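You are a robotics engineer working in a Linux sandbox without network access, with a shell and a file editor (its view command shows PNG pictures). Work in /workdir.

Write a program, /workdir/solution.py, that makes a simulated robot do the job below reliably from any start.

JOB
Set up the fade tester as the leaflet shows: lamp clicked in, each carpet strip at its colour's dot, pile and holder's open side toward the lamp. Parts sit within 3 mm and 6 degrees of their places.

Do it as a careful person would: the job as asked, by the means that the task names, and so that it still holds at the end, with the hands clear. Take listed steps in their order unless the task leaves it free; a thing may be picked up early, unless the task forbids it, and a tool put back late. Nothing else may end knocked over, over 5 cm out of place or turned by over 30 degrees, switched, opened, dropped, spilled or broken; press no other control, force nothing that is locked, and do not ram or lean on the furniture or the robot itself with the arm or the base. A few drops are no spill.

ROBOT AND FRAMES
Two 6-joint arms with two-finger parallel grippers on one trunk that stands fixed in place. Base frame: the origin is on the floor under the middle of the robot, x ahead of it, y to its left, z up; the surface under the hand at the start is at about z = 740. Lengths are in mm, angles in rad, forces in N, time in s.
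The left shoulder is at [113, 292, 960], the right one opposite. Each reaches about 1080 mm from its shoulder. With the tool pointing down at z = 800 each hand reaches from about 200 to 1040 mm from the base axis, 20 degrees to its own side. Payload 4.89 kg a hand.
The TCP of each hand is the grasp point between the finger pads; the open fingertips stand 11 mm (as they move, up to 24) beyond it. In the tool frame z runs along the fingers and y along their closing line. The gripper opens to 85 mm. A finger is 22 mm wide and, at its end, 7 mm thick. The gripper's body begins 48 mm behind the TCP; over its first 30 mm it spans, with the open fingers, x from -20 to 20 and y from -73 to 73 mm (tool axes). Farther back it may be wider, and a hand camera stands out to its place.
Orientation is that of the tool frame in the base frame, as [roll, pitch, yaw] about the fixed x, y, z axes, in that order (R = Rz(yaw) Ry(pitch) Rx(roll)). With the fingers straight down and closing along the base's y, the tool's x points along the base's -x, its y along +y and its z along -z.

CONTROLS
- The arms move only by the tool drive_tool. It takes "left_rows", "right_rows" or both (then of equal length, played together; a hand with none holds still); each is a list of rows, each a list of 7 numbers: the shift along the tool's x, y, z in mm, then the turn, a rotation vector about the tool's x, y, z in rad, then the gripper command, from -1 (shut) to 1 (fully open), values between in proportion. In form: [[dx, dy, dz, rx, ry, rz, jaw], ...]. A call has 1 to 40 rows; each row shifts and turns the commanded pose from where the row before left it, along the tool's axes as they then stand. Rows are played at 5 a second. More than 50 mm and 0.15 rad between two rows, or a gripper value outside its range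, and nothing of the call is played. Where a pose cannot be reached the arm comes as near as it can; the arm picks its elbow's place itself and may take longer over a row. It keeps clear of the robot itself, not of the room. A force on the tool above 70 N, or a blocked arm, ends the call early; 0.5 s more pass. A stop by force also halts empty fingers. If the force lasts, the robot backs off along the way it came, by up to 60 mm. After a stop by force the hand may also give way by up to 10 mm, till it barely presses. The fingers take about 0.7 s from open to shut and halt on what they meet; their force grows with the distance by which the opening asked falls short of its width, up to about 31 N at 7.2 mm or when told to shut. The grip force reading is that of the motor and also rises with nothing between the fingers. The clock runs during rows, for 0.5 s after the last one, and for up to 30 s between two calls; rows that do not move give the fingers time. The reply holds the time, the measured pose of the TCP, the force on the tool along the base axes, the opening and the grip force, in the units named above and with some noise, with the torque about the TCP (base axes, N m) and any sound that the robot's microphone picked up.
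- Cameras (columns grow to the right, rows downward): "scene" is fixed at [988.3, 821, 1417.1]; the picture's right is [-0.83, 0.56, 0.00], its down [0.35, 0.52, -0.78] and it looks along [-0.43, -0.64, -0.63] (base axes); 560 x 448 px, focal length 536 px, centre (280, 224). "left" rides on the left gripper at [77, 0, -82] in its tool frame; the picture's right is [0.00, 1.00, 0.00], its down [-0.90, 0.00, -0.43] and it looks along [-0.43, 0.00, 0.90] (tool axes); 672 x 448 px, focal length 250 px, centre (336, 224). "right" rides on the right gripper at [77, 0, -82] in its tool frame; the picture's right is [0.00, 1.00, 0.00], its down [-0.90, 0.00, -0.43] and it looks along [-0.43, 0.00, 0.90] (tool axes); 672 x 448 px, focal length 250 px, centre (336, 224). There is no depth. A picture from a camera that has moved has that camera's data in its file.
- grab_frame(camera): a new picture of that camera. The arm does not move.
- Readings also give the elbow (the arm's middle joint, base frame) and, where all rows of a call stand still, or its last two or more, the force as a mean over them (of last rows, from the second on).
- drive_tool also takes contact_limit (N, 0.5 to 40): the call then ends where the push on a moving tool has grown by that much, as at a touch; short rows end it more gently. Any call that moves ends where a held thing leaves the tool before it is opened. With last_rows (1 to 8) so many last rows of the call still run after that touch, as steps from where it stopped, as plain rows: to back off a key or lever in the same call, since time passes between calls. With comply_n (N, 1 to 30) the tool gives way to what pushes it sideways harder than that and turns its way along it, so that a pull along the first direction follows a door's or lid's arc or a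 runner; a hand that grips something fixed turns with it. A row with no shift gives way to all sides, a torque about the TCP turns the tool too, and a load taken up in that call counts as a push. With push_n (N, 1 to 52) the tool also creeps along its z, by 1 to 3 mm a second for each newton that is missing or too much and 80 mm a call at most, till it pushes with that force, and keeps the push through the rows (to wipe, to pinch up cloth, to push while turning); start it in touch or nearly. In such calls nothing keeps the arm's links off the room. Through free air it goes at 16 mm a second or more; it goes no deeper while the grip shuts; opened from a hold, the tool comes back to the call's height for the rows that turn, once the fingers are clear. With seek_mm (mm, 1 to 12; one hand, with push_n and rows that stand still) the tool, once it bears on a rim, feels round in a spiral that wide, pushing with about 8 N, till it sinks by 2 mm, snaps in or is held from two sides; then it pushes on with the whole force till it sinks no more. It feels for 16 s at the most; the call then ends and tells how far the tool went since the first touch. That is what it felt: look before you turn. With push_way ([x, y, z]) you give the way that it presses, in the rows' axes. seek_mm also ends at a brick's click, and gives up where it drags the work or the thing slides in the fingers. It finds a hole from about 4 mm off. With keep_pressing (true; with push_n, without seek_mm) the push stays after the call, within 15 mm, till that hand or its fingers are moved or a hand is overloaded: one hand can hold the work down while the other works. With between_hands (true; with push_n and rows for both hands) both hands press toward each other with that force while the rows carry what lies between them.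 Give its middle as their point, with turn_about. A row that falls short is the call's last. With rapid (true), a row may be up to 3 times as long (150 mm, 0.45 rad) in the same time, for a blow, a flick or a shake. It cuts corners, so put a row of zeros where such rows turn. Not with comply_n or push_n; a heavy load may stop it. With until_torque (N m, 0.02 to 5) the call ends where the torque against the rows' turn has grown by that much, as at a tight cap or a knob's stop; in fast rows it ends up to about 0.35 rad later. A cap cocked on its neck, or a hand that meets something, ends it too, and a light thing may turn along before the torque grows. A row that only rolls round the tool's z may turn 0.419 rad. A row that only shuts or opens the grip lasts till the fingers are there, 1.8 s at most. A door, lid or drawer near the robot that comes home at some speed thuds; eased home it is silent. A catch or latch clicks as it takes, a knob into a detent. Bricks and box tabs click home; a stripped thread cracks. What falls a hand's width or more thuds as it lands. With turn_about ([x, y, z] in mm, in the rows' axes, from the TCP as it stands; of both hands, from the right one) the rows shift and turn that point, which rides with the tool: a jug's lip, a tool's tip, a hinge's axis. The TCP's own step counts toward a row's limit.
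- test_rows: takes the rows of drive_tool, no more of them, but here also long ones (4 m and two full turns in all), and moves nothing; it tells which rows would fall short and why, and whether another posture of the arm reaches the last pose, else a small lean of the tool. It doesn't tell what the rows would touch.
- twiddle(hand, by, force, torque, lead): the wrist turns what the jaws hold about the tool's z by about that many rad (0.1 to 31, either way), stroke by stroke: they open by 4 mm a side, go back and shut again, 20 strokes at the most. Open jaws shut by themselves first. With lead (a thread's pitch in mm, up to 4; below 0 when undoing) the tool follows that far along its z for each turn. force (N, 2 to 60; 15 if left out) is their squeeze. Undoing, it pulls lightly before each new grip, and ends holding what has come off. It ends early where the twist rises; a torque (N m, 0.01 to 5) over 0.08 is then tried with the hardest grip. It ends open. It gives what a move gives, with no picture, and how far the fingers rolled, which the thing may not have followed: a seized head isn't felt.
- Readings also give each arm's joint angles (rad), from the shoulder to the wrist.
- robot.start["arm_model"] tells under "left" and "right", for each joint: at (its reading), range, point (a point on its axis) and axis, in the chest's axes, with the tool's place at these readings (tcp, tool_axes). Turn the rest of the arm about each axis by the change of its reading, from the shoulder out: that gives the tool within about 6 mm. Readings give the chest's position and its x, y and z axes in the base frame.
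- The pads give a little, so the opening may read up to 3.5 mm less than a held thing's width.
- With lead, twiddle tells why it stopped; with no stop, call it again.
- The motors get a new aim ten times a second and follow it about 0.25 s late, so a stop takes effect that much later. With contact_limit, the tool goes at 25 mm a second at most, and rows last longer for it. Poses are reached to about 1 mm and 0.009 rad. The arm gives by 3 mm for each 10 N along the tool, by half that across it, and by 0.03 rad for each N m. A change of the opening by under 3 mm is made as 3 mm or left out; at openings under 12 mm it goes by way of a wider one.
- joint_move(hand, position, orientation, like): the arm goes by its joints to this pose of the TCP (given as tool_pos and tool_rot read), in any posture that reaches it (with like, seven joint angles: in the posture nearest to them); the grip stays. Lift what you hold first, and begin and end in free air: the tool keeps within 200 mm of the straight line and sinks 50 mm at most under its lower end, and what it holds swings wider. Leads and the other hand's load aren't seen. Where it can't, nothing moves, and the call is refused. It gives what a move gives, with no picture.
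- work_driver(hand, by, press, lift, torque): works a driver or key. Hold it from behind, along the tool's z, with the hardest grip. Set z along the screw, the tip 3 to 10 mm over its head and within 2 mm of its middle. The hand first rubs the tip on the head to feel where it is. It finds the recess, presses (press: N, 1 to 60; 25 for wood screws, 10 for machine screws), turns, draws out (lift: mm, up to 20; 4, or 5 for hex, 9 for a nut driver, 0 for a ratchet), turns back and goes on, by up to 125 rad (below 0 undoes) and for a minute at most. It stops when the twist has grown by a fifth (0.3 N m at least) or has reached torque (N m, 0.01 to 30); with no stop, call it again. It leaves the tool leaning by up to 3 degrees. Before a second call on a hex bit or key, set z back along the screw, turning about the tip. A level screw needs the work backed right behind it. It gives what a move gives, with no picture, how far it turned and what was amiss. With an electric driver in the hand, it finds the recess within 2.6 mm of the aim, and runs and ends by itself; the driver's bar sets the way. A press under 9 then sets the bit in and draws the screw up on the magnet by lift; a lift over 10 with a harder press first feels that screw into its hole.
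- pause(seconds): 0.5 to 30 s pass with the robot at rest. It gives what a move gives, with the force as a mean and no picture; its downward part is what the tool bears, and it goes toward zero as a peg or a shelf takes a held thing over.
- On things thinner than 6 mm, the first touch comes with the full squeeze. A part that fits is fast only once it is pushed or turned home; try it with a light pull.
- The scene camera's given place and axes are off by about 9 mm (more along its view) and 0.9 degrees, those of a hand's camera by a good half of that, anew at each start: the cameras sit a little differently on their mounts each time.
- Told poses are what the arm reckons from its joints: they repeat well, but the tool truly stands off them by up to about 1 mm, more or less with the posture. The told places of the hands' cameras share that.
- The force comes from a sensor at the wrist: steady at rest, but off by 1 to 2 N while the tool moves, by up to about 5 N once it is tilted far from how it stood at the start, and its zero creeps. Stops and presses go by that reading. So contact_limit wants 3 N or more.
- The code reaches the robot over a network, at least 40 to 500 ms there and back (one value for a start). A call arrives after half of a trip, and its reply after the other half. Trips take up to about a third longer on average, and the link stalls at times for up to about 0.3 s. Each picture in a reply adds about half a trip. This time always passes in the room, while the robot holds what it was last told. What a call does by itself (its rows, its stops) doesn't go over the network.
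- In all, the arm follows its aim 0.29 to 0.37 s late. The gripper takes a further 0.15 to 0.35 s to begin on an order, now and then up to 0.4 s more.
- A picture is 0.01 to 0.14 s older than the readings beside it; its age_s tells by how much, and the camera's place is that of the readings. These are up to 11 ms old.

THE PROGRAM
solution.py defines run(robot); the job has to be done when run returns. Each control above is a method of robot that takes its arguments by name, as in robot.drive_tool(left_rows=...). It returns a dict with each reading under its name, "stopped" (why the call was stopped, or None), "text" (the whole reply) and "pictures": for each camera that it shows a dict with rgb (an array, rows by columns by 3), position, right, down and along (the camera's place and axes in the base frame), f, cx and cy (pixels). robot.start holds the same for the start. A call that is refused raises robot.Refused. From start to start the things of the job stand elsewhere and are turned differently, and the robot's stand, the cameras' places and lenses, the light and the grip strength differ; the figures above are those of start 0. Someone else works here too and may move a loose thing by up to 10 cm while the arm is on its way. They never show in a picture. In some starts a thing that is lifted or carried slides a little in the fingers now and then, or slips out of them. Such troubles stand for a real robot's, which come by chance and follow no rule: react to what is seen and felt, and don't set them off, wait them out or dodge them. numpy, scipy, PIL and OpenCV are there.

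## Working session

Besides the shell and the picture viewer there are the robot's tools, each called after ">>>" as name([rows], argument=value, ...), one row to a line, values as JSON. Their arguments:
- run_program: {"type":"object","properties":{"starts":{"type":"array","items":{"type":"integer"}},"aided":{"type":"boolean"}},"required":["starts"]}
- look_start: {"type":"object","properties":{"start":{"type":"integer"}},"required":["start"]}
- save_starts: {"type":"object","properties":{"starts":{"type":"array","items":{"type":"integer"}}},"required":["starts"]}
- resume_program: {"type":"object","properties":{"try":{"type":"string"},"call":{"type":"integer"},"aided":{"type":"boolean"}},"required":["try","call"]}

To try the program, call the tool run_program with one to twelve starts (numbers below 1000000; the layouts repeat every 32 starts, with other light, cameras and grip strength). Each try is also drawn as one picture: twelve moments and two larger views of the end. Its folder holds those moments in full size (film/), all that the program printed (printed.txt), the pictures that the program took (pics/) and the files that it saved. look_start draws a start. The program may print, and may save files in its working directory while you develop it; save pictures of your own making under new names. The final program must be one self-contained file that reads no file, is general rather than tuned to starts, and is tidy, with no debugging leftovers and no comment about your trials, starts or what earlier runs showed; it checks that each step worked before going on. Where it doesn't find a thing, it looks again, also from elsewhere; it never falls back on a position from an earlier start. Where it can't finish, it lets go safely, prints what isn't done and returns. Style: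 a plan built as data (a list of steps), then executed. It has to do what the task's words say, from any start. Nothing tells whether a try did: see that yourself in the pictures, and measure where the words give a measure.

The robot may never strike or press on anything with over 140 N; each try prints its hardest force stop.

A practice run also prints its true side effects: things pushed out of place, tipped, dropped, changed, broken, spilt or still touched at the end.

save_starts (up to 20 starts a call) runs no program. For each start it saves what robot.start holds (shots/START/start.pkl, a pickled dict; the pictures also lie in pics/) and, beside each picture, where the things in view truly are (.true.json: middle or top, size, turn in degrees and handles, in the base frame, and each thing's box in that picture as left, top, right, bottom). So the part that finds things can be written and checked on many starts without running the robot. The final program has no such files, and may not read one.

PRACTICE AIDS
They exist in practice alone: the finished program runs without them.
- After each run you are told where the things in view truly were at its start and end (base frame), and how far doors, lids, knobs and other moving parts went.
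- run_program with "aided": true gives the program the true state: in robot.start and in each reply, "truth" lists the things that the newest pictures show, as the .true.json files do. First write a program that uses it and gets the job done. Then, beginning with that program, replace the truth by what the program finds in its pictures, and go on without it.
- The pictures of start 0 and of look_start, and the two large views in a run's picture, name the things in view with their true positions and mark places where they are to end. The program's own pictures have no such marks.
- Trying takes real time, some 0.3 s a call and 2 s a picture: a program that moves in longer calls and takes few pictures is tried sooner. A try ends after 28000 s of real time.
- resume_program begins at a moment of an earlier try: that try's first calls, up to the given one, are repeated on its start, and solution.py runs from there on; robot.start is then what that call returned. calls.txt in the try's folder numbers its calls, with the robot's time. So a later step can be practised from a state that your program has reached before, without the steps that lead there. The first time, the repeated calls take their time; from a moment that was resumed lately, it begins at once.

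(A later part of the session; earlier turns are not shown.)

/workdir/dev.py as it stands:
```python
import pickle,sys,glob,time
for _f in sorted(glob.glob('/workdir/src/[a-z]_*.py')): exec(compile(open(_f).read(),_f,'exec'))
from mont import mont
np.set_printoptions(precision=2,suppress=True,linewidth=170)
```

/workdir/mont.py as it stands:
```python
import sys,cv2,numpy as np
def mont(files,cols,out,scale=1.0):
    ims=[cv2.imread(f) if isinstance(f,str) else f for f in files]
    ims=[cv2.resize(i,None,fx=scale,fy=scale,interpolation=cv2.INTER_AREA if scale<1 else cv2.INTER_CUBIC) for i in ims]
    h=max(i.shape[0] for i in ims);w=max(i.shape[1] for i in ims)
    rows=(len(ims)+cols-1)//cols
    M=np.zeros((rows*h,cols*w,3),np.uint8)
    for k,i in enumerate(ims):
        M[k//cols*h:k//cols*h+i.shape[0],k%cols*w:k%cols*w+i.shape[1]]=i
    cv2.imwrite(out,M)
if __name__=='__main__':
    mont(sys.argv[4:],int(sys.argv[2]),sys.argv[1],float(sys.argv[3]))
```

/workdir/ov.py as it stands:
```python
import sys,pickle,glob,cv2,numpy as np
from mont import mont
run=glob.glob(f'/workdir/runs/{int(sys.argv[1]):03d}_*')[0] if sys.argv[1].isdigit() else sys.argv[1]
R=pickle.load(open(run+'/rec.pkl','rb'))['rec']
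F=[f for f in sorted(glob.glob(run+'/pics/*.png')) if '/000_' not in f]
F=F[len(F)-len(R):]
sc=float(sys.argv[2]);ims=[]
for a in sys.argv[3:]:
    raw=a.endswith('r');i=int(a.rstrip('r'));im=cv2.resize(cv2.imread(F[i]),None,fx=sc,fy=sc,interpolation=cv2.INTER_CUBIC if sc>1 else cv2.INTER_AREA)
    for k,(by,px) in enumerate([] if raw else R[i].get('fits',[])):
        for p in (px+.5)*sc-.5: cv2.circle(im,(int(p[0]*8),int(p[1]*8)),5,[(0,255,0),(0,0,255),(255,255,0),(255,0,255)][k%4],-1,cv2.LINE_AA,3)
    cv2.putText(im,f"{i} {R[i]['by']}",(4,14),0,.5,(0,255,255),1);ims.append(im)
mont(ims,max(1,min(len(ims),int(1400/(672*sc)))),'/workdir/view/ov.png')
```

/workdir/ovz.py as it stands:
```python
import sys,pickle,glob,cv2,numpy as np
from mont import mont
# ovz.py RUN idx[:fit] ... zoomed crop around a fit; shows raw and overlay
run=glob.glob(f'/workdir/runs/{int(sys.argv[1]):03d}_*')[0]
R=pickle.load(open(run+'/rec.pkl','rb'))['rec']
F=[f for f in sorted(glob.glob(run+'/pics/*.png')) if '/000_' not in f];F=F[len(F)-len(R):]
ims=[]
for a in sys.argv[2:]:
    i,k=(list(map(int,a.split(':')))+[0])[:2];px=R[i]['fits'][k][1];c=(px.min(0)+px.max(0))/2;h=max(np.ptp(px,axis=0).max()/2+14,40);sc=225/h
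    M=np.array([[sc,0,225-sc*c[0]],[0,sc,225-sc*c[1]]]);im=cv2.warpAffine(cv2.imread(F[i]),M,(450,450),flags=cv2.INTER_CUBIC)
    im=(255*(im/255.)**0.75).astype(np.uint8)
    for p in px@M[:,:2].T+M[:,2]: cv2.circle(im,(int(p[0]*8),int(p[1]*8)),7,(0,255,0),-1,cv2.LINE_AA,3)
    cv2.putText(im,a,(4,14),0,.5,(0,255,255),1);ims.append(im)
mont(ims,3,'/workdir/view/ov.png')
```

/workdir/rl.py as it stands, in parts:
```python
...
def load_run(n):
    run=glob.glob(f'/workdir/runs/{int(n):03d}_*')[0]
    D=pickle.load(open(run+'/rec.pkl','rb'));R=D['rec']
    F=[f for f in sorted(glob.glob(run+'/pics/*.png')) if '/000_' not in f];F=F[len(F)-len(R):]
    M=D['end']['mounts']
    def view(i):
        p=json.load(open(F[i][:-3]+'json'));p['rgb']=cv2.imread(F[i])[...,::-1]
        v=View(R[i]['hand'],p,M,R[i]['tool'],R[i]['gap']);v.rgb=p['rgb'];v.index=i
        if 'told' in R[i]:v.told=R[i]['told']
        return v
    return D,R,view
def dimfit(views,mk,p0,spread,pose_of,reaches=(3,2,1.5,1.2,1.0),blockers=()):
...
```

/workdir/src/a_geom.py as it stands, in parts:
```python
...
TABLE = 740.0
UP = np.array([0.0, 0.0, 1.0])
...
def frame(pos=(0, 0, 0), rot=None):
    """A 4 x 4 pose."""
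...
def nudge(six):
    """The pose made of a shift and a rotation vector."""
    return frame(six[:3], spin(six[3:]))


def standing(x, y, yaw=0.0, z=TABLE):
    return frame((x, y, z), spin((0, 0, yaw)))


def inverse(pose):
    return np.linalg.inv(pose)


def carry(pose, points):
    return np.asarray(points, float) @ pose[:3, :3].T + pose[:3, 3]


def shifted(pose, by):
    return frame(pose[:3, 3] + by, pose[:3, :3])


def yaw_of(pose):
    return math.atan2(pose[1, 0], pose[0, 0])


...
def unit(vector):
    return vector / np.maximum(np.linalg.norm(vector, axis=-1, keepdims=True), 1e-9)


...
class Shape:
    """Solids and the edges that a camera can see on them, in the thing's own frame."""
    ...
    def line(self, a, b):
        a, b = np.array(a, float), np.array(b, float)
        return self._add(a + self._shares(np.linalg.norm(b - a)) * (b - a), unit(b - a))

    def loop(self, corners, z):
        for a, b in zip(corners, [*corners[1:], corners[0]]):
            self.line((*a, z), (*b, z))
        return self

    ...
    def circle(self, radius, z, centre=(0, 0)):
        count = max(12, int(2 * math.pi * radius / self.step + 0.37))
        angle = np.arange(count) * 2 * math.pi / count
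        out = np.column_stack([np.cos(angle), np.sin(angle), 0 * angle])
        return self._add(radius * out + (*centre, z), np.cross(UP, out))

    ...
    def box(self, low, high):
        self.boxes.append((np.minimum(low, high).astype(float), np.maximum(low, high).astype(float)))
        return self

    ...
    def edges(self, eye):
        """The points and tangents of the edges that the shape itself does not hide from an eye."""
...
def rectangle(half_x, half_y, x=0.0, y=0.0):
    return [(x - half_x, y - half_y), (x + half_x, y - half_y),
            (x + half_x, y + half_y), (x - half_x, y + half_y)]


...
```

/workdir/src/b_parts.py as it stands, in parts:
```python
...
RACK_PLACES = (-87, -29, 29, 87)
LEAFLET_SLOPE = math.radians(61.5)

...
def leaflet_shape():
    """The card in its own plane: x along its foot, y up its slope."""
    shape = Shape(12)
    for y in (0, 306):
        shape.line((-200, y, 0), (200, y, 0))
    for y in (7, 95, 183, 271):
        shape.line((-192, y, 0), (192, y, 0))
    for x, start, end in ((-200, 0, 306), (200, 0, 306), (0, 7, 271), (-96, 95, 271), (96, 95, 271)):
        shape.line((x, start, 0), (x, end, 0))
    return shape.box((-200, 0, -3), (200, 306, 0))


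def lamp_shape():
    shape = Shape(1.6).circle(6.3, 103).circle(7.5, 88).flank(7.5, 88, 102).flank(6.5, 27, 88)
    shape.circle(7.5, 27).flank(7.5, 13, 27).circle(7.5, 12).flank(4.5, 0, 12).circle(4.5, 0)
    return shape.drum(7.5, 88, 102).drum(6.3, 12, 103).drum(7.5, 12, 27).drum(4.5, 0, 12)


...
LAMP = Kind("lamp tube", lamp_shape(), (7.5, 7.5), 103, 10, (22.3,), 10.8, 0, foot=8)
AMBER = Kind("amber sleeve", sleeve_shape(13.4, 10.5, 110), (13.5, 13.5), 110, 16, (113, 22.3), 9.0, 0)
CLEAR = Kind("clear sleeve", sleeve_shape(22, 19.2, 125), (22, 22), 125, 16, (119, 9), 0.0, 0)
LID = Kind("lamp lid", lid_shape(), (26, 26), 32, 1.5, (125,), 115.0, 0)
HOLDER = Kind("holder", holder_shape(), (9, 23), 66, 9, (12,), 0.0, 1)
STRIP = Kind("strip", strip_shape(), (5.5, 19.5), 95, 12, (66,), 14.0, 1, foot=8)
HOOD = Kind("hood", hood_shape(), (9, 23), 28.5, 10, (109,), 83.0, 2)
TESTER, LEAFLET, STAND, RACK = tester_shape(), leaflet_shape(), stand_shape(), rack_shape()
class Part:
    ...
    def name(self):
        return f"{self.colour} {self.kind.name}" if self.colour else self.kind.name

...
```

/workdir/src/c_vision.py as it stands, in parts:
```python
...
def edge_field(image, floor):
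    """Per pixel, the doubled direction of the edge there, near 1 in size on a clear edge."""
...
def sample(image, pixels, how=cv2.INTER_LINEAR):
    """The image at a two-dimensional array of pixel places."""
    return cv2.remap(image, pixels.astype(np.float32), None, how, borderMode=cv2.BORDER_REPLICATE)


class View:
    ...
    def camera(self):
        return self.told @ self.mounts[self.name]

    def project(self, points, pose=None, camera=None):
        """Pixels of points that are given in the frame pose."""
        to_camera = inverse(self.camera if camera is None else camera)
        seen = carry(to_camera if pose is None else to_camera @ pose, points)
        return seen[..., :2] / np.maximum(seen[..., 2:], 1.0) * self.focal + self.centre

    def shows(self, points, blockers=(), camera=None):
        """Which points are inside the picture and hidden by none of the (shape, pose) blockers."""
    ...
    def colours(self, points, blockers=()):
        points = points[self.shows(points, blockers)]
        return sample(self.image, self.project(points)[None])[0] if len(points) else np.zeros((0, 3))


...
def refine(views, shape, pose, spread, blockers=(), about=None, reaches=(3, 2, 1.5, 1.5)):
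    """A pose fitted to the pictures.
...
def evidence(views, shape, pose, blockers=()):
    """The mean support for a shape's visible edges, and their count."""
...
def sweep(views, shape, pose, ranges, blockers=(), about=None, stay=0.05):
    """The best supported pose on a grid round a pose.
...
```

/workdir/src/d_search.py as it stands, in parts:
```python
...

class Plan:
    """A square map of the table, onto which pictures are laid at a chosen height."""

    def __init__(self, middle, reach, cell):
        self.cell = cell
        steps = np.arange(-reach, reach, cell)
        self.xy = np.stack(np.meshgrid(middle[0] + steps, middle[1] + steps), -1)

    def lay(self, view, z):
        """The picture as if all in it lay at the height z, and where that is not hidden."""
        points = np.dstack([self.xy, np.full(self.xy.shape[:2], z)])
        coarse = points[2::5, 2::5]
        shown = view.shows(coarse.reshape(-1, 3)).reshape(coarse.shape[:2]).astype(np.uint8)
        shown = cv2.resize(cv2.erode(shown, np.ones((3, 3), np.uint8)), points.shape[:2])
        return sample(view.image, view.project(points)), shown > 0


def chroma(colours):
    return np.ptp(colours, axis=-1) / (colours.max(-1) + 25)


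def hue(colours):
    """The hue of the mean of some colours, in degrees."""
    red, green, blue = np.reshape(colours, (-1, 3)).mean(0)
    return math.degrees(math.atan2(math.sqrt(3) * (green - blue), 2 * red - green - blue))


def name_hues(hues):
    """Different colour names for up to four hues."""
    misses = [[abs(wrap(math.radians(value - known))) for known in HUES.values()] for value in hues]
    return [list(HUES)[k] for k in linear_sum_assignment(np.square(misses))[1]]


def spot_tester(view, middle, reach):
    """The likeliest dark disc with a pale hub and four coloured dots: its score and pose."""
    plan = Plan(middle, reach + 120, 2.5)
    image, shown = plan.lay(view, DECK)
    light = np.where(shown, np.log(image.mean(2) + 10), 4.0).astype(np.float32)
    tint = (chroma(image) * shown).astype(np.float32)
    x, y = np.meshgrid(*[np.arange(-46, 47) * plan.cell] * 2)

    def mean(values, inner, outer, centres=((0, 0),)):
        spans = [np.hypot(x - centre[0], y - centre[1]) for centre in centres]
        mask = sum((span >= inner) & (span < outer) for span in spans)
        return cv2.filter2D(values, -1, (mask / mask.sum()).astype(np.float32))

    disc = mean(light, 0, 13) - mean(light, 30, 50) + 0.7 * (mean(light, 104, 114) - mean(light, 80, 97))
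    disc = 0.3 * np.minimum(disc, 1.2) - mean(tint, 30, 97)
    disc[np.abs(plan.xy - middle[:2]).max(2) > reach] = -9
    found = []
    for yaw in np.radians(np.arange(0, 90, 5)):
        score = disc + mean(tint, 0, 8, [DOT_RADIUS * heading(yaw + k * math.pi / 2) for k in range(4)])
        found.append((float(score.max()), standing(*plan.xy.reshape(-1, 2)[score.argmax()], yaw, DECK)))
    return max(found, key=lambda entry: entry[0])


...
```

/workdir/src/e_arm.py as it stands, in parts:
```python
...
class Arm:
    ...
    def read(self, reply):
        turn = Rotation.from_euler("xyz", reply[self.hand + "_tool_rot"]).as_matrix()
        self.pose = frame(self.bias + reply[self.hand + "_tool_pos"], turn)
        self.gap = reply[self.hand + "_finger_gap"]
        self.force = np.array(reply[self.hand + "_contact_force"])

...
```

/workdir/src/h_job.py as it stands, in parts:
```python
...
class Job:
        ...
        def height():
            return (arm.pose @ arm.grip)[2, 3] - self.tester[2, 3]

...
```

```bash
cd /workdir
sed -i "s|run=glob.glob(f'/workdir/runs/{int(n):03d}_\*')\[0\]|run=glob.glob(f'/workdir/runs/{int(n):03d}_*')[0] if str(n).isdigit() else '/workdir/runs/%03d_start%s'%(int(n.split('/')[0]),n.split('/')[1])|" rl.py
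sed -i "s|^run=glob.glob.*|a=sys.argv[1];run=glob.glob(f'/workdir/runs/{int(a):03d}_*')[0] if a.isdigit() else '/workdir/runs/%03d_start%s'%(int(a.split('/')[0]),a.split('/')[1])|" ov.py ovz.py
python3 - <<'E'
p='/workdir/src/d_search.py';s=open(p).read()
old=s[s.index('class Plan'):s.index('def chroma')]
new='''class Plan:
    """A square map of the table, onto which pictures are laid at a chosen height."""

    def __init__(self, views, middle, reach, cell=2.0):
        self.views, self.cell = views, cell
        steps = np.arange(-reach, reach, cell)
        self.xy = np.stack(np.meshgrid(middle[0] + steps, middle[1] + steps), -1)
        self.layers = {}

    def lay(self, view, z):
        """The picture as if all in it lay at the height z, and where that is not hidden."""
        points = np.dstack([self.xy, np.full(self.xy.shape[:2], z)])
        coarse = points[2::5, 2::5]
        shown = view.shows(coarse.reshape(-1, 3)).reshape(coarse.shape[:2]).astype(np.uint8)
        shown = cv2.resize(cv2.erode(shown, np.ones((3, 3), np.uint8)), points.shape[:2])
        return sample(view.image, view.project(points)), shown > 0

    def layer(self, level):
        """For twelve directions, how well the pictures agree on an edge at a height in cells."""
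        if level not in self.layers:
            total, count = 0.0, 0.7
            for view in self.views:
                image, shown = self.lay(view, level * self.cell)
                total = total + edge_field(image, view.floor) * shown[..., None]
                count = count + shown
            field = (total / count[..., None]).astype(np.float32)
            angles = np.arange(12) * math.pi / 6
            self.layers[level] = [
                (100 * cv2.blur(cv2.dilate(-field[..., 0] * math.cos(angle) - field[..., 1] * math.sin(angle),
                                           np.ones((2, 2), np.uint8)), (2, 2), anchor=(0, 0))).astype(np.int8)
                for angle in angles]
        return self.layers[level]

    def match(self, shape, pose, lowest=-math.inf):
        """How well the edges that show from above fit, were the pose moved to each cell.

        Only edges that run about level, and higher than lowest, take part.
        """
        points, tangents = shape.edges(carry(inverse(pose), pose[:3, 3] + 600 * UP))
        points, tangents = carry(pose, points), tangents @ pose[:3, :3].T
        keep = np.flatnonzero((np.abs(tangents[:, 2]) < 0.75) & (points[:, 2] > lowest))
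        keep = keep[np.linspace(0, len(keep) - 1, min(len(keep), 70)).astype(int)]
        cells = np.rint(points[keep] / self.cell).astype(int)
        ways = np.rint(np.arctan2(tangents[keep, 1], tangents[keep, 0]) * 12 / math.pi).astype(int) % 12
        size = len(self.xy)
        total = np.zeros((size, size), np.int16)
        for (x, y, level), way in zip(cells.tolist(), ways):
            total[max(0, -y):size - max(0, y), max(0, -x):size - max(0, x)] += \\
                self.layer(level)[way][max(0, y):size - max(0, -y), max(0, x):size - max(0, -x)]
        return total / np.float32(100 * (len(keep) + 8))

    def likeliest(self, shape, poses, count, spacing=14, lowest=-math.inf, allowed=True):
        """The best few places for a shape in any of the poses, which lie over the origin."""
        best = np.full(self.xy.shape[:2], -1, np.float32)
        which = np.zeros(best.shape, int)
        for index, pose in enumerate(poses):
            score = self.match(shape, pose, lowest)
            which[score > best] = index
            best = np.maximum(best, score)
        best = np.where(allowed, best, -1)
        found = []
        for _ in range(count):
            cell = np.unravel_index(best.argmax(), best.shape)
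            found.append(shifted(poses[which[cell]], (*self.xy[cell], 0)))
            found[-1] = (float(best[cell]), found[-1])
            best[np.linalg.norm(self.xy - self.xy[cell], axis=2) < spacing] = -1
        return found


'''
s=s.replace(old,new).replace("plan = Plan(middle, reach + 120, 2.5)","plan = Plan([view], middle, reach + 120, 2.5)")
open(p,'w').write(s)
E
cat > t12.py <<'E'
from rl import *
L=pickle.load(open('layouts.pkl','rb'))
KN={'strip holder':HOLDER,'black hood':HOOD,'amber filter sleeve':AMBER,'clear filter sleeve':CLEAR,'lamp lid':LID,'lamp tube':LAMP}
for s in map(int,sys.argv[1:]):
    D,R,view=load_run(f'10/{s}');V=[view(i) for i in range(16)];T=D['end']['tester'];t0=time.time()
    plan=Plan(V,T[:3,3],500)
    for kind,n in ((HOLDER,4),(HOOD,4),(AMBER,1),(CLEAR,1),(LID,1),(LAMP,1),(STRIP,4)):
        tr=np.array([q['centre'][:2] for q in L[s][1] if KN.get(q['name'],STRIP) is kind])
        poses=[standing(0,0,a,TABLE+kind.foot) for a in (np.radians(np.arange(0,360/kind.turns,10)) if kind.turns else [0])]
        f=plan.likeliest(kind.shape,poses,n+4,lowest=TABLE+kind.foot+kind.height*0.5)
        out=[]
        for sc,p in f:
            p=refine(V,kind.shape,p,(3,3,.7,0,0,.1),reaches=(3,2,1.5));e=evidence(V,kind.shape,p)
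            d=np.linalg.norm(tr-p[:2,3],axis=1).min();out.append('%s%.2f/%.2f'%('*' if d<5 else ' ',sc,e[0]))
        print(s,kind.name[:6],' '.join(out),round(time.time()-t0))
E
python3 t12.py 1 2 7 & python3 t12.py 12 14 18 22 > /tmp/o2; wait; cat /tmp/o2
```

```text
1 holder *0.41/0.29 *0.40/0.28 *0.39/0.31 *0.37/0.33  0.30/0.11  0.29/0.08  0.26/0.07  0.26/0.04 1
1 hood *0.54/0.56 *0.49/0.56 *0.48/0.51 *0.48/0.51  0.33/0.27  0.33/0.24  0.31/0.13  0.31/0.15 2
1 amber  *0.40/0.48  0.25/0.05  0.24/0.01  0.24/0.03  0.22/0.03 2
1 clear  *0.32/0.28  0.22/0.14  0.22/0.00  0.20/0.05  0.19/0.08 3
1 lamp l *0.51/0.47  0.23/0.17  0.22/0.19  0.22/0.14  0.21/0.17 4
1 lamp t *0.37/0.35  0.25/0.01  0.23/0.02  0.22/0.00  0.22/-0.01 5
1 strip *0.51/0.39 *0.46/0.33 *0.45/0.36  0.42/0.04 *0.42/0.33  0.38/-0.02  0.38/0.07  0.38/0.01 6
2 holder *0.49/0.37 *0.42/0.29 *0.37/0.31 *0.33/0.25  0.32/0.05  0.30/0.16  0.28/0.06  0.28/0.04 1
2 hood *0.57/0.55 *0.56/0.55 *0.50/0.53 *0.48/0.53  0.34/0.24  0.33/0.22  0.33/0.25  0.32/0.17 2
2 amber  *0.39/0.43  0.27/0.02  0.26/0.05  0.25/0.04  0.24/0.03 2
2 clear  *0.35/0.37  0.26/0.05  0.23/0.02  0.22/0.02  0.21/0.03 3
2 lamp l *0.49/0.46  0.25/0.18  0.25/0.22  0.23/0.18  0.23/0.18 4
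2 lamp t *0.40/0.36  0.26/0.03  0.25/0.01  0.24/-0.00  0.24/0.02 5
2 strip *0.49/0.37 *0.46/0.35 *0.45/0.31 *0.45/0.34  0.41/0.17  0.41/0.12  0.41/0.02  0.40/0.07 6
7 holder *0.46/0.36 *0.44/0.34 *0.42/0.29 *0.37/0.33  0.32/0.18  0.30/0.16  0.29/0.02  0.29/0.13 1
7 hood *0.54/0.57 *0.47/0.54 *0.45/0.51 *0.43/0.45  0.36/0.21  0.34/0.23  0.33/0.33  0.33/0.37 1
7 amber  *0.37/0.46  0.25/0.06  0.25/0.04  0.24/0.05  0.24/0.06 2
7 clear  *0.30/0.36  0.23/0.03  0.21/0.05  0.20/0.06  0.19/0.07 2
7 lamp l *0.45/0.46  0.26/0.20  0.25/0.22  0.23/0.20  0.23/0.19 4
7 lamp t *0.36/0.37  0.27/0.05  0.27/0.06  0.26/0.02  0.26/0.01 4
7 strip *0.54/0.33 *0.51/0.36 *0.49/0.32 *0.46/0.32  0.43/0.06  0.42/0.30  0.41/0.05  0.41/0.33 5
12 holder *0.45/0.30 *0.42/0.30 *0.40/0.32 *0.38/0.27  0.29/0.08  0.28/0.15  0.27/0.07  0.27/0.10 1
12 hood *0.56/0.53 *0.52/0.51 *0.49/0.53 *0.46/0.54  0.38/0.22  0.34/0.27  0.33/0.26  0.33/0.25 2
12 amber  *0.39/0.43  0.28/0.03  0.28/0.06  0.26/0.03  0.26/0.06 2
12 clear  *0.32/0.34  0.23/0.03  0.23/0.05  0.23/0.07  0.21/0.04 3
12 lamp l *0.48/0.47  0.26/0.19  0.26/0.17  0.23/0.13  0.22/0.17 4
12 lamp t *0.43/0.38  0.28/0.09  0.27/0.07  0.26/0.03  0.25/0.01 5
12 strip *0.47/0.34 *0.47/0.33  0.46/0.15 *0.45/0.36  0.44/0.14  0.43/0.14 *0.40/0.32  0.40/0.14 6
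14 holder *0.46/0.33 *0.41/0.34 *0.40/0.29 *0.39/0.31  0.28/0.06  0.28/0.13  0.27/0.05  0.27/0.18 1
14 hood *0.51/0.53 *0.50/0.51 *0.49/0.48 *0.43/0.49  0.34/0.25  0.31/0.24  0.31/0.16  0.31/0.20 2
14 amber  *0.42/0.45  0.27/0.03  0.27/0.11  0.25/0.05  0.25/0.05 2
14 clear  *0.30/0.31  0.26/0.04  0.23/0.06  0.22/0.03  0.21/0.03 3
14 lamp l *0.46/0.45  0.24/0.19  0.23/0.16  0.20/0.14  0.20/0.15 4
14 lamp t *0.40/0.37  0.33/0.05  0.25/0.01  0.24/0.01  0.24/0.02 5
14 strip *0.46/0.36  0.44/0.17 *0.44/0.34 *0.43/0.30 *0.42/0.31  0.41/0.18  0.39/0.17  0.38/0.08 6
18 holder *0.43/0.28 *0.42/0.33 *0.42/0.28 *0.37/0.27  0.29/0.09  0.29/0.11  0.29/0.15  0.28/0.12 1
18 hood *0.57/0.54 *0.53/0.58 *0.51/0.58 *0.46/0.49  0.34/0.21  0.33/0.28  0.33/0.25  0.32/0.12 2
18 amber  *0.38/0.46  0.27/0.04  0.26/0.05  0.26/0.09  0.25/0.13 2
18 clear  *0.31/0.26  0.26/0.03  0.23/0.05  0.23/0.08  0.21/0.04 3
18 lamp l *0.56/0.48  0.27/0.21  0.25/0.18  0.22/0.17  0.22/0.14 4
18 lamp t *0.45/0.38  0.25/0.09  0.24/-0.01  0.23/0.10  0.23/-0.00 4
18 strip *0.50/0.38 *0.46/0.32 *0.44/0.34 *0.42/0.33  0.40/-0.00  0.40/0.18  0.39/0.08  0.38/0.18 6
22 holder *0.40/0.37 *0.38/0.33 *0.36/0.35 *0.34/0.30  0.29/0.08  0.28/0.08  0.27/0.10  0.27/0.13 1
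22 hood *0.57/0.51 *0.54/0.55 *0.48/0.55 *0.41/0.49  0.33/0.24  0.33/0.24  0.32/0.20  0.32/0.13 2
22 amber  *0.37/0.44  0.26/0.06  0.26/0.04  0.26/0.04  0.25/0.06 2
22 clear  *0.32/0.30  0.26/0.05  0.24/0.04  0.23/0.08  0.22/0.05 3
22 lamp l *0.47/0.45  0.24/0.18  0.24/0.20  0.23/0.20  0.23/0.18 4
22 lamp t *0.46/0.35  0.26/-0.00  0.24/0.08  0.24/0.00  0.23/0.09 5
22 strip *0.48/0.30 *0.45/0.31 *0.44/0.26 *0.44/0.25  0.43/0.18  0.41/0.00  0.41/0.16  0.40/0.14 6
```

```bash
cd /workdir && cat > t13.py <<'E'
from rl import *
ims=[]
for s in map(int,sys.argv[1:]):
    D,R,view=load_run(f'10/{s}');V=[view(i) for i in range(16)];T=D['end']['tester'];t0=time.time()
    plan=Plan(V,T[:3,3],500)
    for name,shape,poses,sp in (('rack',RACK,[standing(0,0,a) for a in np.radians(np.arange(0,180,3))],(3,3,.7,0,0,.1)),('stand',STAND,[standing(0,0,a) for a in np.radians(np.arange(0,90,10))],(3,3,.7,0,0,.1)),
        ('leaf',LEAFLET,[standing(0,0,a)@nudge((0,0,0,LEAFLET_SLOPE,0,0)) for a in np.radians(np.arange(0,360,2))],(5,5,5,.03,.03,.03))):
        out=[]
        for sc,p in plan.likeliest(shape,poses,3,spacing=30):
            if name=='leaf':p=sweep(V,shape,p,{0:(100,3),1:(6,2)},stay=0)
            p=refine(V,shape,p,sp,reaches=(5,3,2,1.5));e=evidence(V,shape,p);l=inverse(T)@p
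            out.append('%.2f/%.2f %s %.0f'%(sc,e[0],np.round(l[:3,3]),np.degrees(yaw_of(l))))
            if name=='leaf' and len(out)==1:P=p
        print(s,name,' | '.join(out),round(time.time()-t0))
    x,y=np.meshgrid(np.arange(-230,230,1.),np.arange(330,-20,-1.));G=carry(P,np.dstack([x,y,0*x]))
    acc=0;w=1e-3
    for v in V:
        m=v.shows(G.reshape(-1,3)).reshape(x.shape)[...,None]*1.;acc=acc+sample(v.image,v.project(G))*m;w=w+m
    im=(acc/w).astype(np.uint8)[...,::-1].copy()
    for q in LEAFLET.points:cv2.circle(im,(int(q[0]+230),int(330-q[1])),1,(0,0,255),-1)
    ims.append(im);print(np.degrees(np.arcsin(P[2,1])))
mont(ims,3,'view/ov.png')
E
python3 t13.py 1 2 12
```

```text
1 rack 0.33/0.40 [ 87. 158. -44.] 135 | 0.21/0.27 [ 46. 199. -44.] 135 | 0.20/0.24 [129. 118. -44.] 136 1
1 stand 0.43/0.48 [-185.  -85.  -44.] 19 | 0.28/0.26 [-287. -124.  -44.] 9 | 0.26/0.18 [128. 129. -44.] 44 2
1 leaf 0.30/0.41 [199. -85. -38.] -132 | 0.28/0.37 [202. -85. -42.] -132 | 0.27/0.38 [201. -85. -39.] -132 4
59.059764394198226
2 rack 0.37/0.43 [ 168. -150.  -44.] 35 | 0.23/0.25 [ 215. -117.  -44.] 35 | 0.22/0.26 [ 120. -183.  -44.] 35 1
2 stand 0.38/0.44 [-116.  190.  -43.] -24 | 0.30/0.18 [ 165. -161.  -44.] 35 | 0.29/0.18 [ 212. -127.  -44.] 35 2
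2 leaf 0.31/0.40 [-139. -150.  -41.] 139 | 0.30/0.39 [-141. -149.  -41.] 139 | 0.28/0.39 [-139. -149.  -40.] 138 4
60.86055718239817
12 rack 0.34/0.40 [ 52. 197. -44.] 132 | 0.23/0.24 [ 91. 154. -44.] 132 | 0.22/0.25 [ 12. 239. -44.] 132 1
12 stand 0.37/0.44 [-147.  -69.  -44.] 43 | 0.26/0.19 [ 23. 238. -44.] 42 | 0.26/0.23 [-282.  -19.  -45.] 69 2
12 leaf 0.32/0.39 [  91. -188.  -41.] -132 | 0.30/0.26 [  98. -181.  -41.] 48 | 0.28/0.22 [  54. -230.  -46.] 48 4
61.3285603550629
```

View /workdir/view/ov.png

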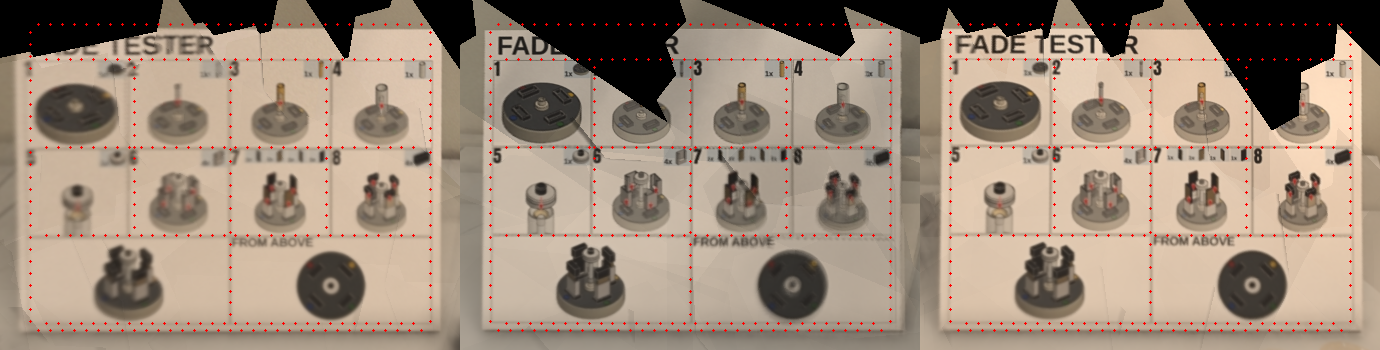

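```bash
cd /workdir && cat > t14.py <<'E'
from rl import *
L=pickle.load(open('layouts.pkl','rb'))
def lf(p):
    s=Shape(12)
    for y in (0,p['top']):s.line((-p['w'],y,0),(p['w'],y,0))
    for y in ('y0','y1','y2','y3'):s.line((-p['g'],p[y],0),(p['g'],p[y],0))
    for x,a,b in ((p['w'],0,p['top']),(p['g'],p['y0'],p['y3']),(p['g']/2,p['y1'],p['y3'])):s.line((x,a,0),(x,b,0)).line((-x,a,0),(-x,b,0))
    return s.line((0,p['y0'],0),(0,p['y3'],0))
for s in map(int,sys.argv[1:]):
    D,R,view=load_run(f'10/{s}');V=[view(i) for i in range(16)];T=D['end']['tester'];t0=time.time()
    plan=Plan(V,T[:3,3],500)
    sc,p=plan.likeliest(LEAFLET,[standing(0,0,a)@nudge((0,0,0,LEAFLET_SLOPE,0,0)) for a in np.radians(np.arange(0,360,2))],1)[0]
    p=refine(V,LEAFLET,sweep(V,LEAFLET,p,{0:(100,3),1:(6,2)},stay=0),(5,5,5,.03,.03,.03),reaches=(5,3,2,1.5))@frame((0,-7,0))
    po=lambda q:p@nudge([q[k] for k in 'a b c d e f'.split()])
    r=dimfit(V,lf,dict(w=210,g=201,top=307,y0=8,y1=102,y2=190,y3=278,a=0,b=0,c=0,d=0,e=0,f=0),dict(d=.02,e=.02,f=.02,a=3,b=3,c=3),po,reaches=(4,3,3,2,1.5));q=po(r)
    print(s,{k:round(r[k],1) for k in list(r)[:7]},q[2,3].round(1),np.degrees(np.arcsin(q[2,1])).round(1))
    S=[(q['name'][:3],refine(V,STRIP.shape,standing(*q['centre'][:2],np.radians(q['yaw']+90),748),(3,3,.7,0,0,.1))) for q in L[s][1] if 'fade' in q['name']]
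    B=[(STRIP.shape,p) for n,p in S]
    for n,p in S:
        y,z=np.meshgrid(np.linspace(-14,14,6),np.linspace(30,88,10));o=[]
        for x in (7,-7):
            c=np.vstack([v.colours(carry(p,np.dstack([x+0*y,y,z]).reshape(-1,3)),B) for v in V if np.sign(x)*unit(carry(inverse(p),v.camera[:3,3])-60*UP)[0]>0.2]+[np.zeros((0,3))])
            o.append('%4d h%4.0f c%.2f v%3.0f'%(len(c),hue(c),np.median(chroma(c)),c.mean()) if len(c) else 'none')
        f=refine(V,STRIP.shape,p@nudge((1,0,0,0,0,np.pi)),(3,3,.7,0,0,.1));b=[q for q in B if q[1] is not p]
        print('   ',n,o,'%.2f %.2f'%(evidence(V,STRIP.shape,p,b)[0],evidence(V,STRIP.shape,f,b)[0]))
    o=[]
    for q in L[s][1]:
        if 'holder' in q['name']:o.append('%.2f/%.2f'%tuple(evidence(V,HOLDER.shape,refine(V,HOLDER.shape,standing(*q['centre'][:2],np.radians(q['yaw']+a)),(3,3,.7,0,0,.1)),B)[0] for a in (90,270)))
    print('    holders',o)
E
python3 t14.py 1 2 7 & python3 t14.py 12 14 22 > /tmp/o2; wait; cat /tmp/o2
```

```text
Traceback (most recent call last):
  File "/workdir/t14.py", line 15, in <module>
    r=dimfit(V,lf,dict(w=210,g=201,top=307,y0=8,y1=102,y2=190,y3=278,a=0,b=0,c=0,d=0,e=0,f=0),dict(d=.02,e=.02,f=.02,a=3,b=3,c=3),po,reaches=(4,3,3,2,1.5));q=po(r)
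  File "/workdir/rl.py", line 21, in dimfit
    eye=carry(inverse(pose),v.camera[:3,3]);P,T=sh.edges(eye);keep=~sh.hides(eye,P);keep[keep]=v.shows(carry(pose,P[keep]),blockers)
                                                                    ~~~~~~~~^^^^^^^
TypeError: Shape.hides() missing 1 required positional argument: 'grow'
Traceback (most recent call last):
  File "/workdir/t14.py", line 15, in <module>
    r=dimfit(V,lf,dict(w=210,g=201,top=307,y0=8,y1=102,y2=190,y3=278,a=0,b=0,c=0,d=0,e=0,f=0),dict(d=.02,e=.02,f=.02,a=3,b=3,c=3),po,reaches=(4,3,3,2,1.5));q=po(r)
  File "/workdir/rl.py", line 21, in dimfit
    eye=carry(inverse(pose),v.camera[:3,3]);P,T=sh.edges(eye);keep=~sh.hides(eye,P);keep[keep]=v.shows(carry(pose,P[keep]),blockers)
                                                                    ~~~~~~~~^^^^^^^
TypeError: Shape.hides() missing 1 required positional argument: 'grow'
```

```bash
cd /workdir && sed -i 's/keep=~sh.hides(eye,P);keep\[keep\]=v.shows(carry(pose,P\[keep\]),blockers)/keep=v.shows(carry(pose,P),blockers)/' rl.py; python3 t14.py 1 2 7 & python3 t14.py 12 14 22 > /tmp/o2; wait; cat /tmp/o2
```

```text
1 {'w': 209.4, 'g': 199.3, 'top': 305.1, 'y0': 4.5, 'y1': 100.4, 'y2': 188.2, 'y3': 274.9} 742.2 60.0
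    red [' 144 h  34 c0.25 v 62', ' 358 h   8 c0.43 v 54'] 0.36 0.29
    blu [' 354 h  32 c0.31 v 61', ' 121 h-124 c0.21 v 50'] 0.33 0.28
    gre ['none', ' 401 h  82 c0.24 v 52'] 0.34 0.26
    yel [' 298 h  30 c0.28 v 61', ' 180 h  38 c0.54 v 66'] 0.39 0.31
    holders ['0.32/0.22', '0.30/0.23', '0.31/0.22', '0.34/0.24']
2 {'w': 209.1, 'g': 201.0, 'top': 307.5, 'y0': 7.4, 'y1': 100.3, 'y2': 188.3, 'y3': 277.1} 739.2 60.1
    red [' 261 h  37 c0.23 v 58', '  78 h   5 c0.42 v 54'] 0.34 0.25
    blu [' 473 h  34 c0.29 v 64', 'none'] 0.35 0.27
    gre ['  60 h  35 c0.25 v 75', ' 203 h  93 c0.22 v 52'] 0.31 0.23
    yel [' 307 h  32 c0.26 v 57', '  60 h  39 c0.52 v 72'] 0.37 0.28
    holders ['0.37/0.31', '0.34/0.27', '0.34/0.25', '0.25/0.18']
7 {'w': 210.4, 'g': 200.0, 'top': 307.8, 'y0': 7.1, 'y1': 100.7, 'y2': 188.8, 'y3': 277.6} 736.4 60.6
    red ['none', ' 312 h   5 c0.45 v 52'] 0.33 0.26
    blu [' 180 h  33 c0.29 v 68', ' 120 h-126 c0.24 v 66'] 0.33 0.26
    gre ['none', ' 443 h  93 c0.23 v 55'] 0.32 0.27
    yel ['none', ' 180 h  39 c0.55 v 78'] 0.37 0.28
    holders ['0.33/0.28', '0.30/0.26', '0.36/0.26', '0.36/0.29']
12 {'w': 209.3, 'g': 201.2, 'top': 306.9, 'y0': 3.9, 'y1': 97.0, 'y2': 185.3, 'y3': 274.3} 741.7 60.4
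    red [' 261 h  33 c0.29 v 61', ' 180 h   6 c0.43 v 49'] 0.36 0.27
    blu [' 182 h  31 c0.35 v 63', '  60 h-123 c0.22 v 62'] 0.32 0.26
    gre [' 157 h  32 c0.30 v 71', ' 300 h  87 c0.23 v 45'] 0.33 0.24
    yel [' 335 h  30 c0.31 v 59', ' 120 h  39 c0.53 v 65'] 0.34 0.26
    holders ['0.35/0.27', '0.34/0.24', '0.33/0.25', '0.27/0.23']
14 {'w': 209.3, 'g': 201.0, 'top': 305.8, 'y0': 4.1, 'y1': 97.2, 'y2': 185.2, 'y3': 274.6} 741.8 60.3
    red ['  98 h  37 c0.27 v 58', ' 179 h   5 c0.39 v 49'] 0.34 0.26
    blu [' 147 h  34 c0.32 v 77', '  60 h-137 c0.31 v 58'] 0.31 0.25
    gre [' 120 h  34 c0.28 v 92', ' 330 h 106 c0.22 v 47'] 0.30 0.21
    yel [' 359 h  35 c0.23 v 65', ' 180 h  42 c0.49 v 75'] 0.36 0.28
    holders ['0.35/0.27', '0.36/0.26', '0.31/0.21', '0.33/0.25']
22 {'w': 209.3, 'g': 201.1, 'top': 307.0, 'y0': 4.0, 'y1': 99.7, 'y2': 187.3, 'y3': 274.8} 742.9 60.1
    red ['none', ' 495 h   5 c0.45 v 44'] 0.30 0.27
    blu ['none', ' 588 h-128 c0.25 v 49'] 0.31 0.24
    gre ['none', ' 362 h  95 c0.25 v 40'] 0.34 0.33
    yel ['none', ' 637 h  39 c0.55 v 65'] 0.34 0.27
    holders ['0.33/0.24', '0.37/0.29', '0.35/0.27', '0.31/0.24']
```

```bash
cd /workdir && python3 - <<'E'
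p='src/b_parts.py';s=open(p).read()
old=s[s.index('    shape = Shape(12)\n'):s.index('def lamp_shape')]
s=s.replace(old,'''    shape = Shape(12).loop(rectangle(209.5, 153, y=153), 0).line((0, 5, 0), (0, 276, 0))
    for y in (5, 99, 187, 276):
        shape.line((-201, y, 0), (201, y, 0))
    for x, start in ((-201, 5), (201, 5), (-100.5, 99), (100.5, 99)):
        shape.line((x, start, 0), (x, 276, 0))
    return shape.box((-209.5, 0, -3), (209.5, 306, 0))


''').replace("math.radians(61.5)","math.radians(60.2)")
open(p,'w').write(s)
E
cat > t15.py <<'E'
from rl import *
ims=[]
for s in map(int,sys.argv[1:]):
    D,R,view=load_run(f'10/{s}');V=[view(i) for i in range(16)];T=D['end']['tester'];t0=time.time()
    plan=Plan(V,T[:3,3],500)
    sc,p=plan.likeliest(LEAFLET,[standing(0,0,a)@nudge((0,0,0,LEAFLET_SLOPE,0,0)) for a in np.radians(np.arange(0,360,2))],1)[0]
    p=refine(V,LEAFLET,sweep(V,LEAFLET,p,{0:(100,3),1:(6,2)},stay=0),(5,5,5,.03,.03,.03),reaches=(5,3,2,1.5))
    F=standing(p[0,3],p[1,3],yaw_of(p));print(s,evidence(V,LEAFLET,p),p[:3,3],np.degrees(yaw_of(p)),carry(inverse(F),T[:3,3]),carry(inverse(F),(450,-600,0)),carry(inverse(F),(60,-420,0)))
    x,y=np.meshgrid(np.arange(-690,690,3.),np.arange(450,-600,-3.));G=carry(F,np.dstack([x,y,0*x]));I=[]
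    for v in V:
        m=v.shows(G.reshape(-1,3),[(LEAFLET,p)]).reshape(x.shape);I.append(np.where(m[...,None],sample(v.image,v.project(G)),np.nan))
    im=np.nan_to_num(np.nanmedian(I,axis=0)).astype(np.uint8)[...,::-1].copy()
    for k in (0,100,200,300):cv2.line(im,(0,150-k//3),(460,150-k//3),(0,0,255),1)
    ims.append(im)
mont(ims,3,'view/ov.png')
E
python3 t15.py 1 2 7 12 18 22 2>&1 | grep -v -i -e warn -e nanm
```

```text
1 (0.4713643729157674, 1946) [ 936.8  -114.12  740.11] -131.62739267925716 [  68.41 -202.88   43.7 ] [ 686.56  -41.11 -740.  ] [ 811.08 -452.2  -740.  ]
2 (0.455403045244257, 1472) [ 605.87 -393.65  740.28] -176.89525100326614 [  -6.19 -200.03   43.7 ] [ 166.82  197.61 -740.  ] [ 546.5    -3.25 -740.  ]
7 (0.46088593171828407, 1625) [ 488.99 -332.28  742.24] 176.40603566573503 [-100.9  -144.85   43.7 ] [  22.13  269.64 -740.  ] [ 422.65  114.44 -740.  ]
12 (0.4597046904863475, 1723) [ 794.14 -180.78  739.76] -132.62388994030837 [ -75.91 -190.75   43.7 ] [ 541.51   30.67 -740.  ] [ 673.17 -378.2  -740.  ]
18 (0.49172936398534695, 1713) [ 742.28 -165.87  739.89] -138.39856562507197 [ -79.58 -201.05   43.7 ] [ 506.8   130.58 -740.  ] [ 678.92 -262.96 -740.  ]
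22 (0.46550233142541897, 1719) [ 740.49 -173.34  740.07] -132.42209276234752 [-108.14 -196.77   43.7 ] [ 510.92   73.38 -740.  ] [ 641.14 -335.94 -740.  ]
```

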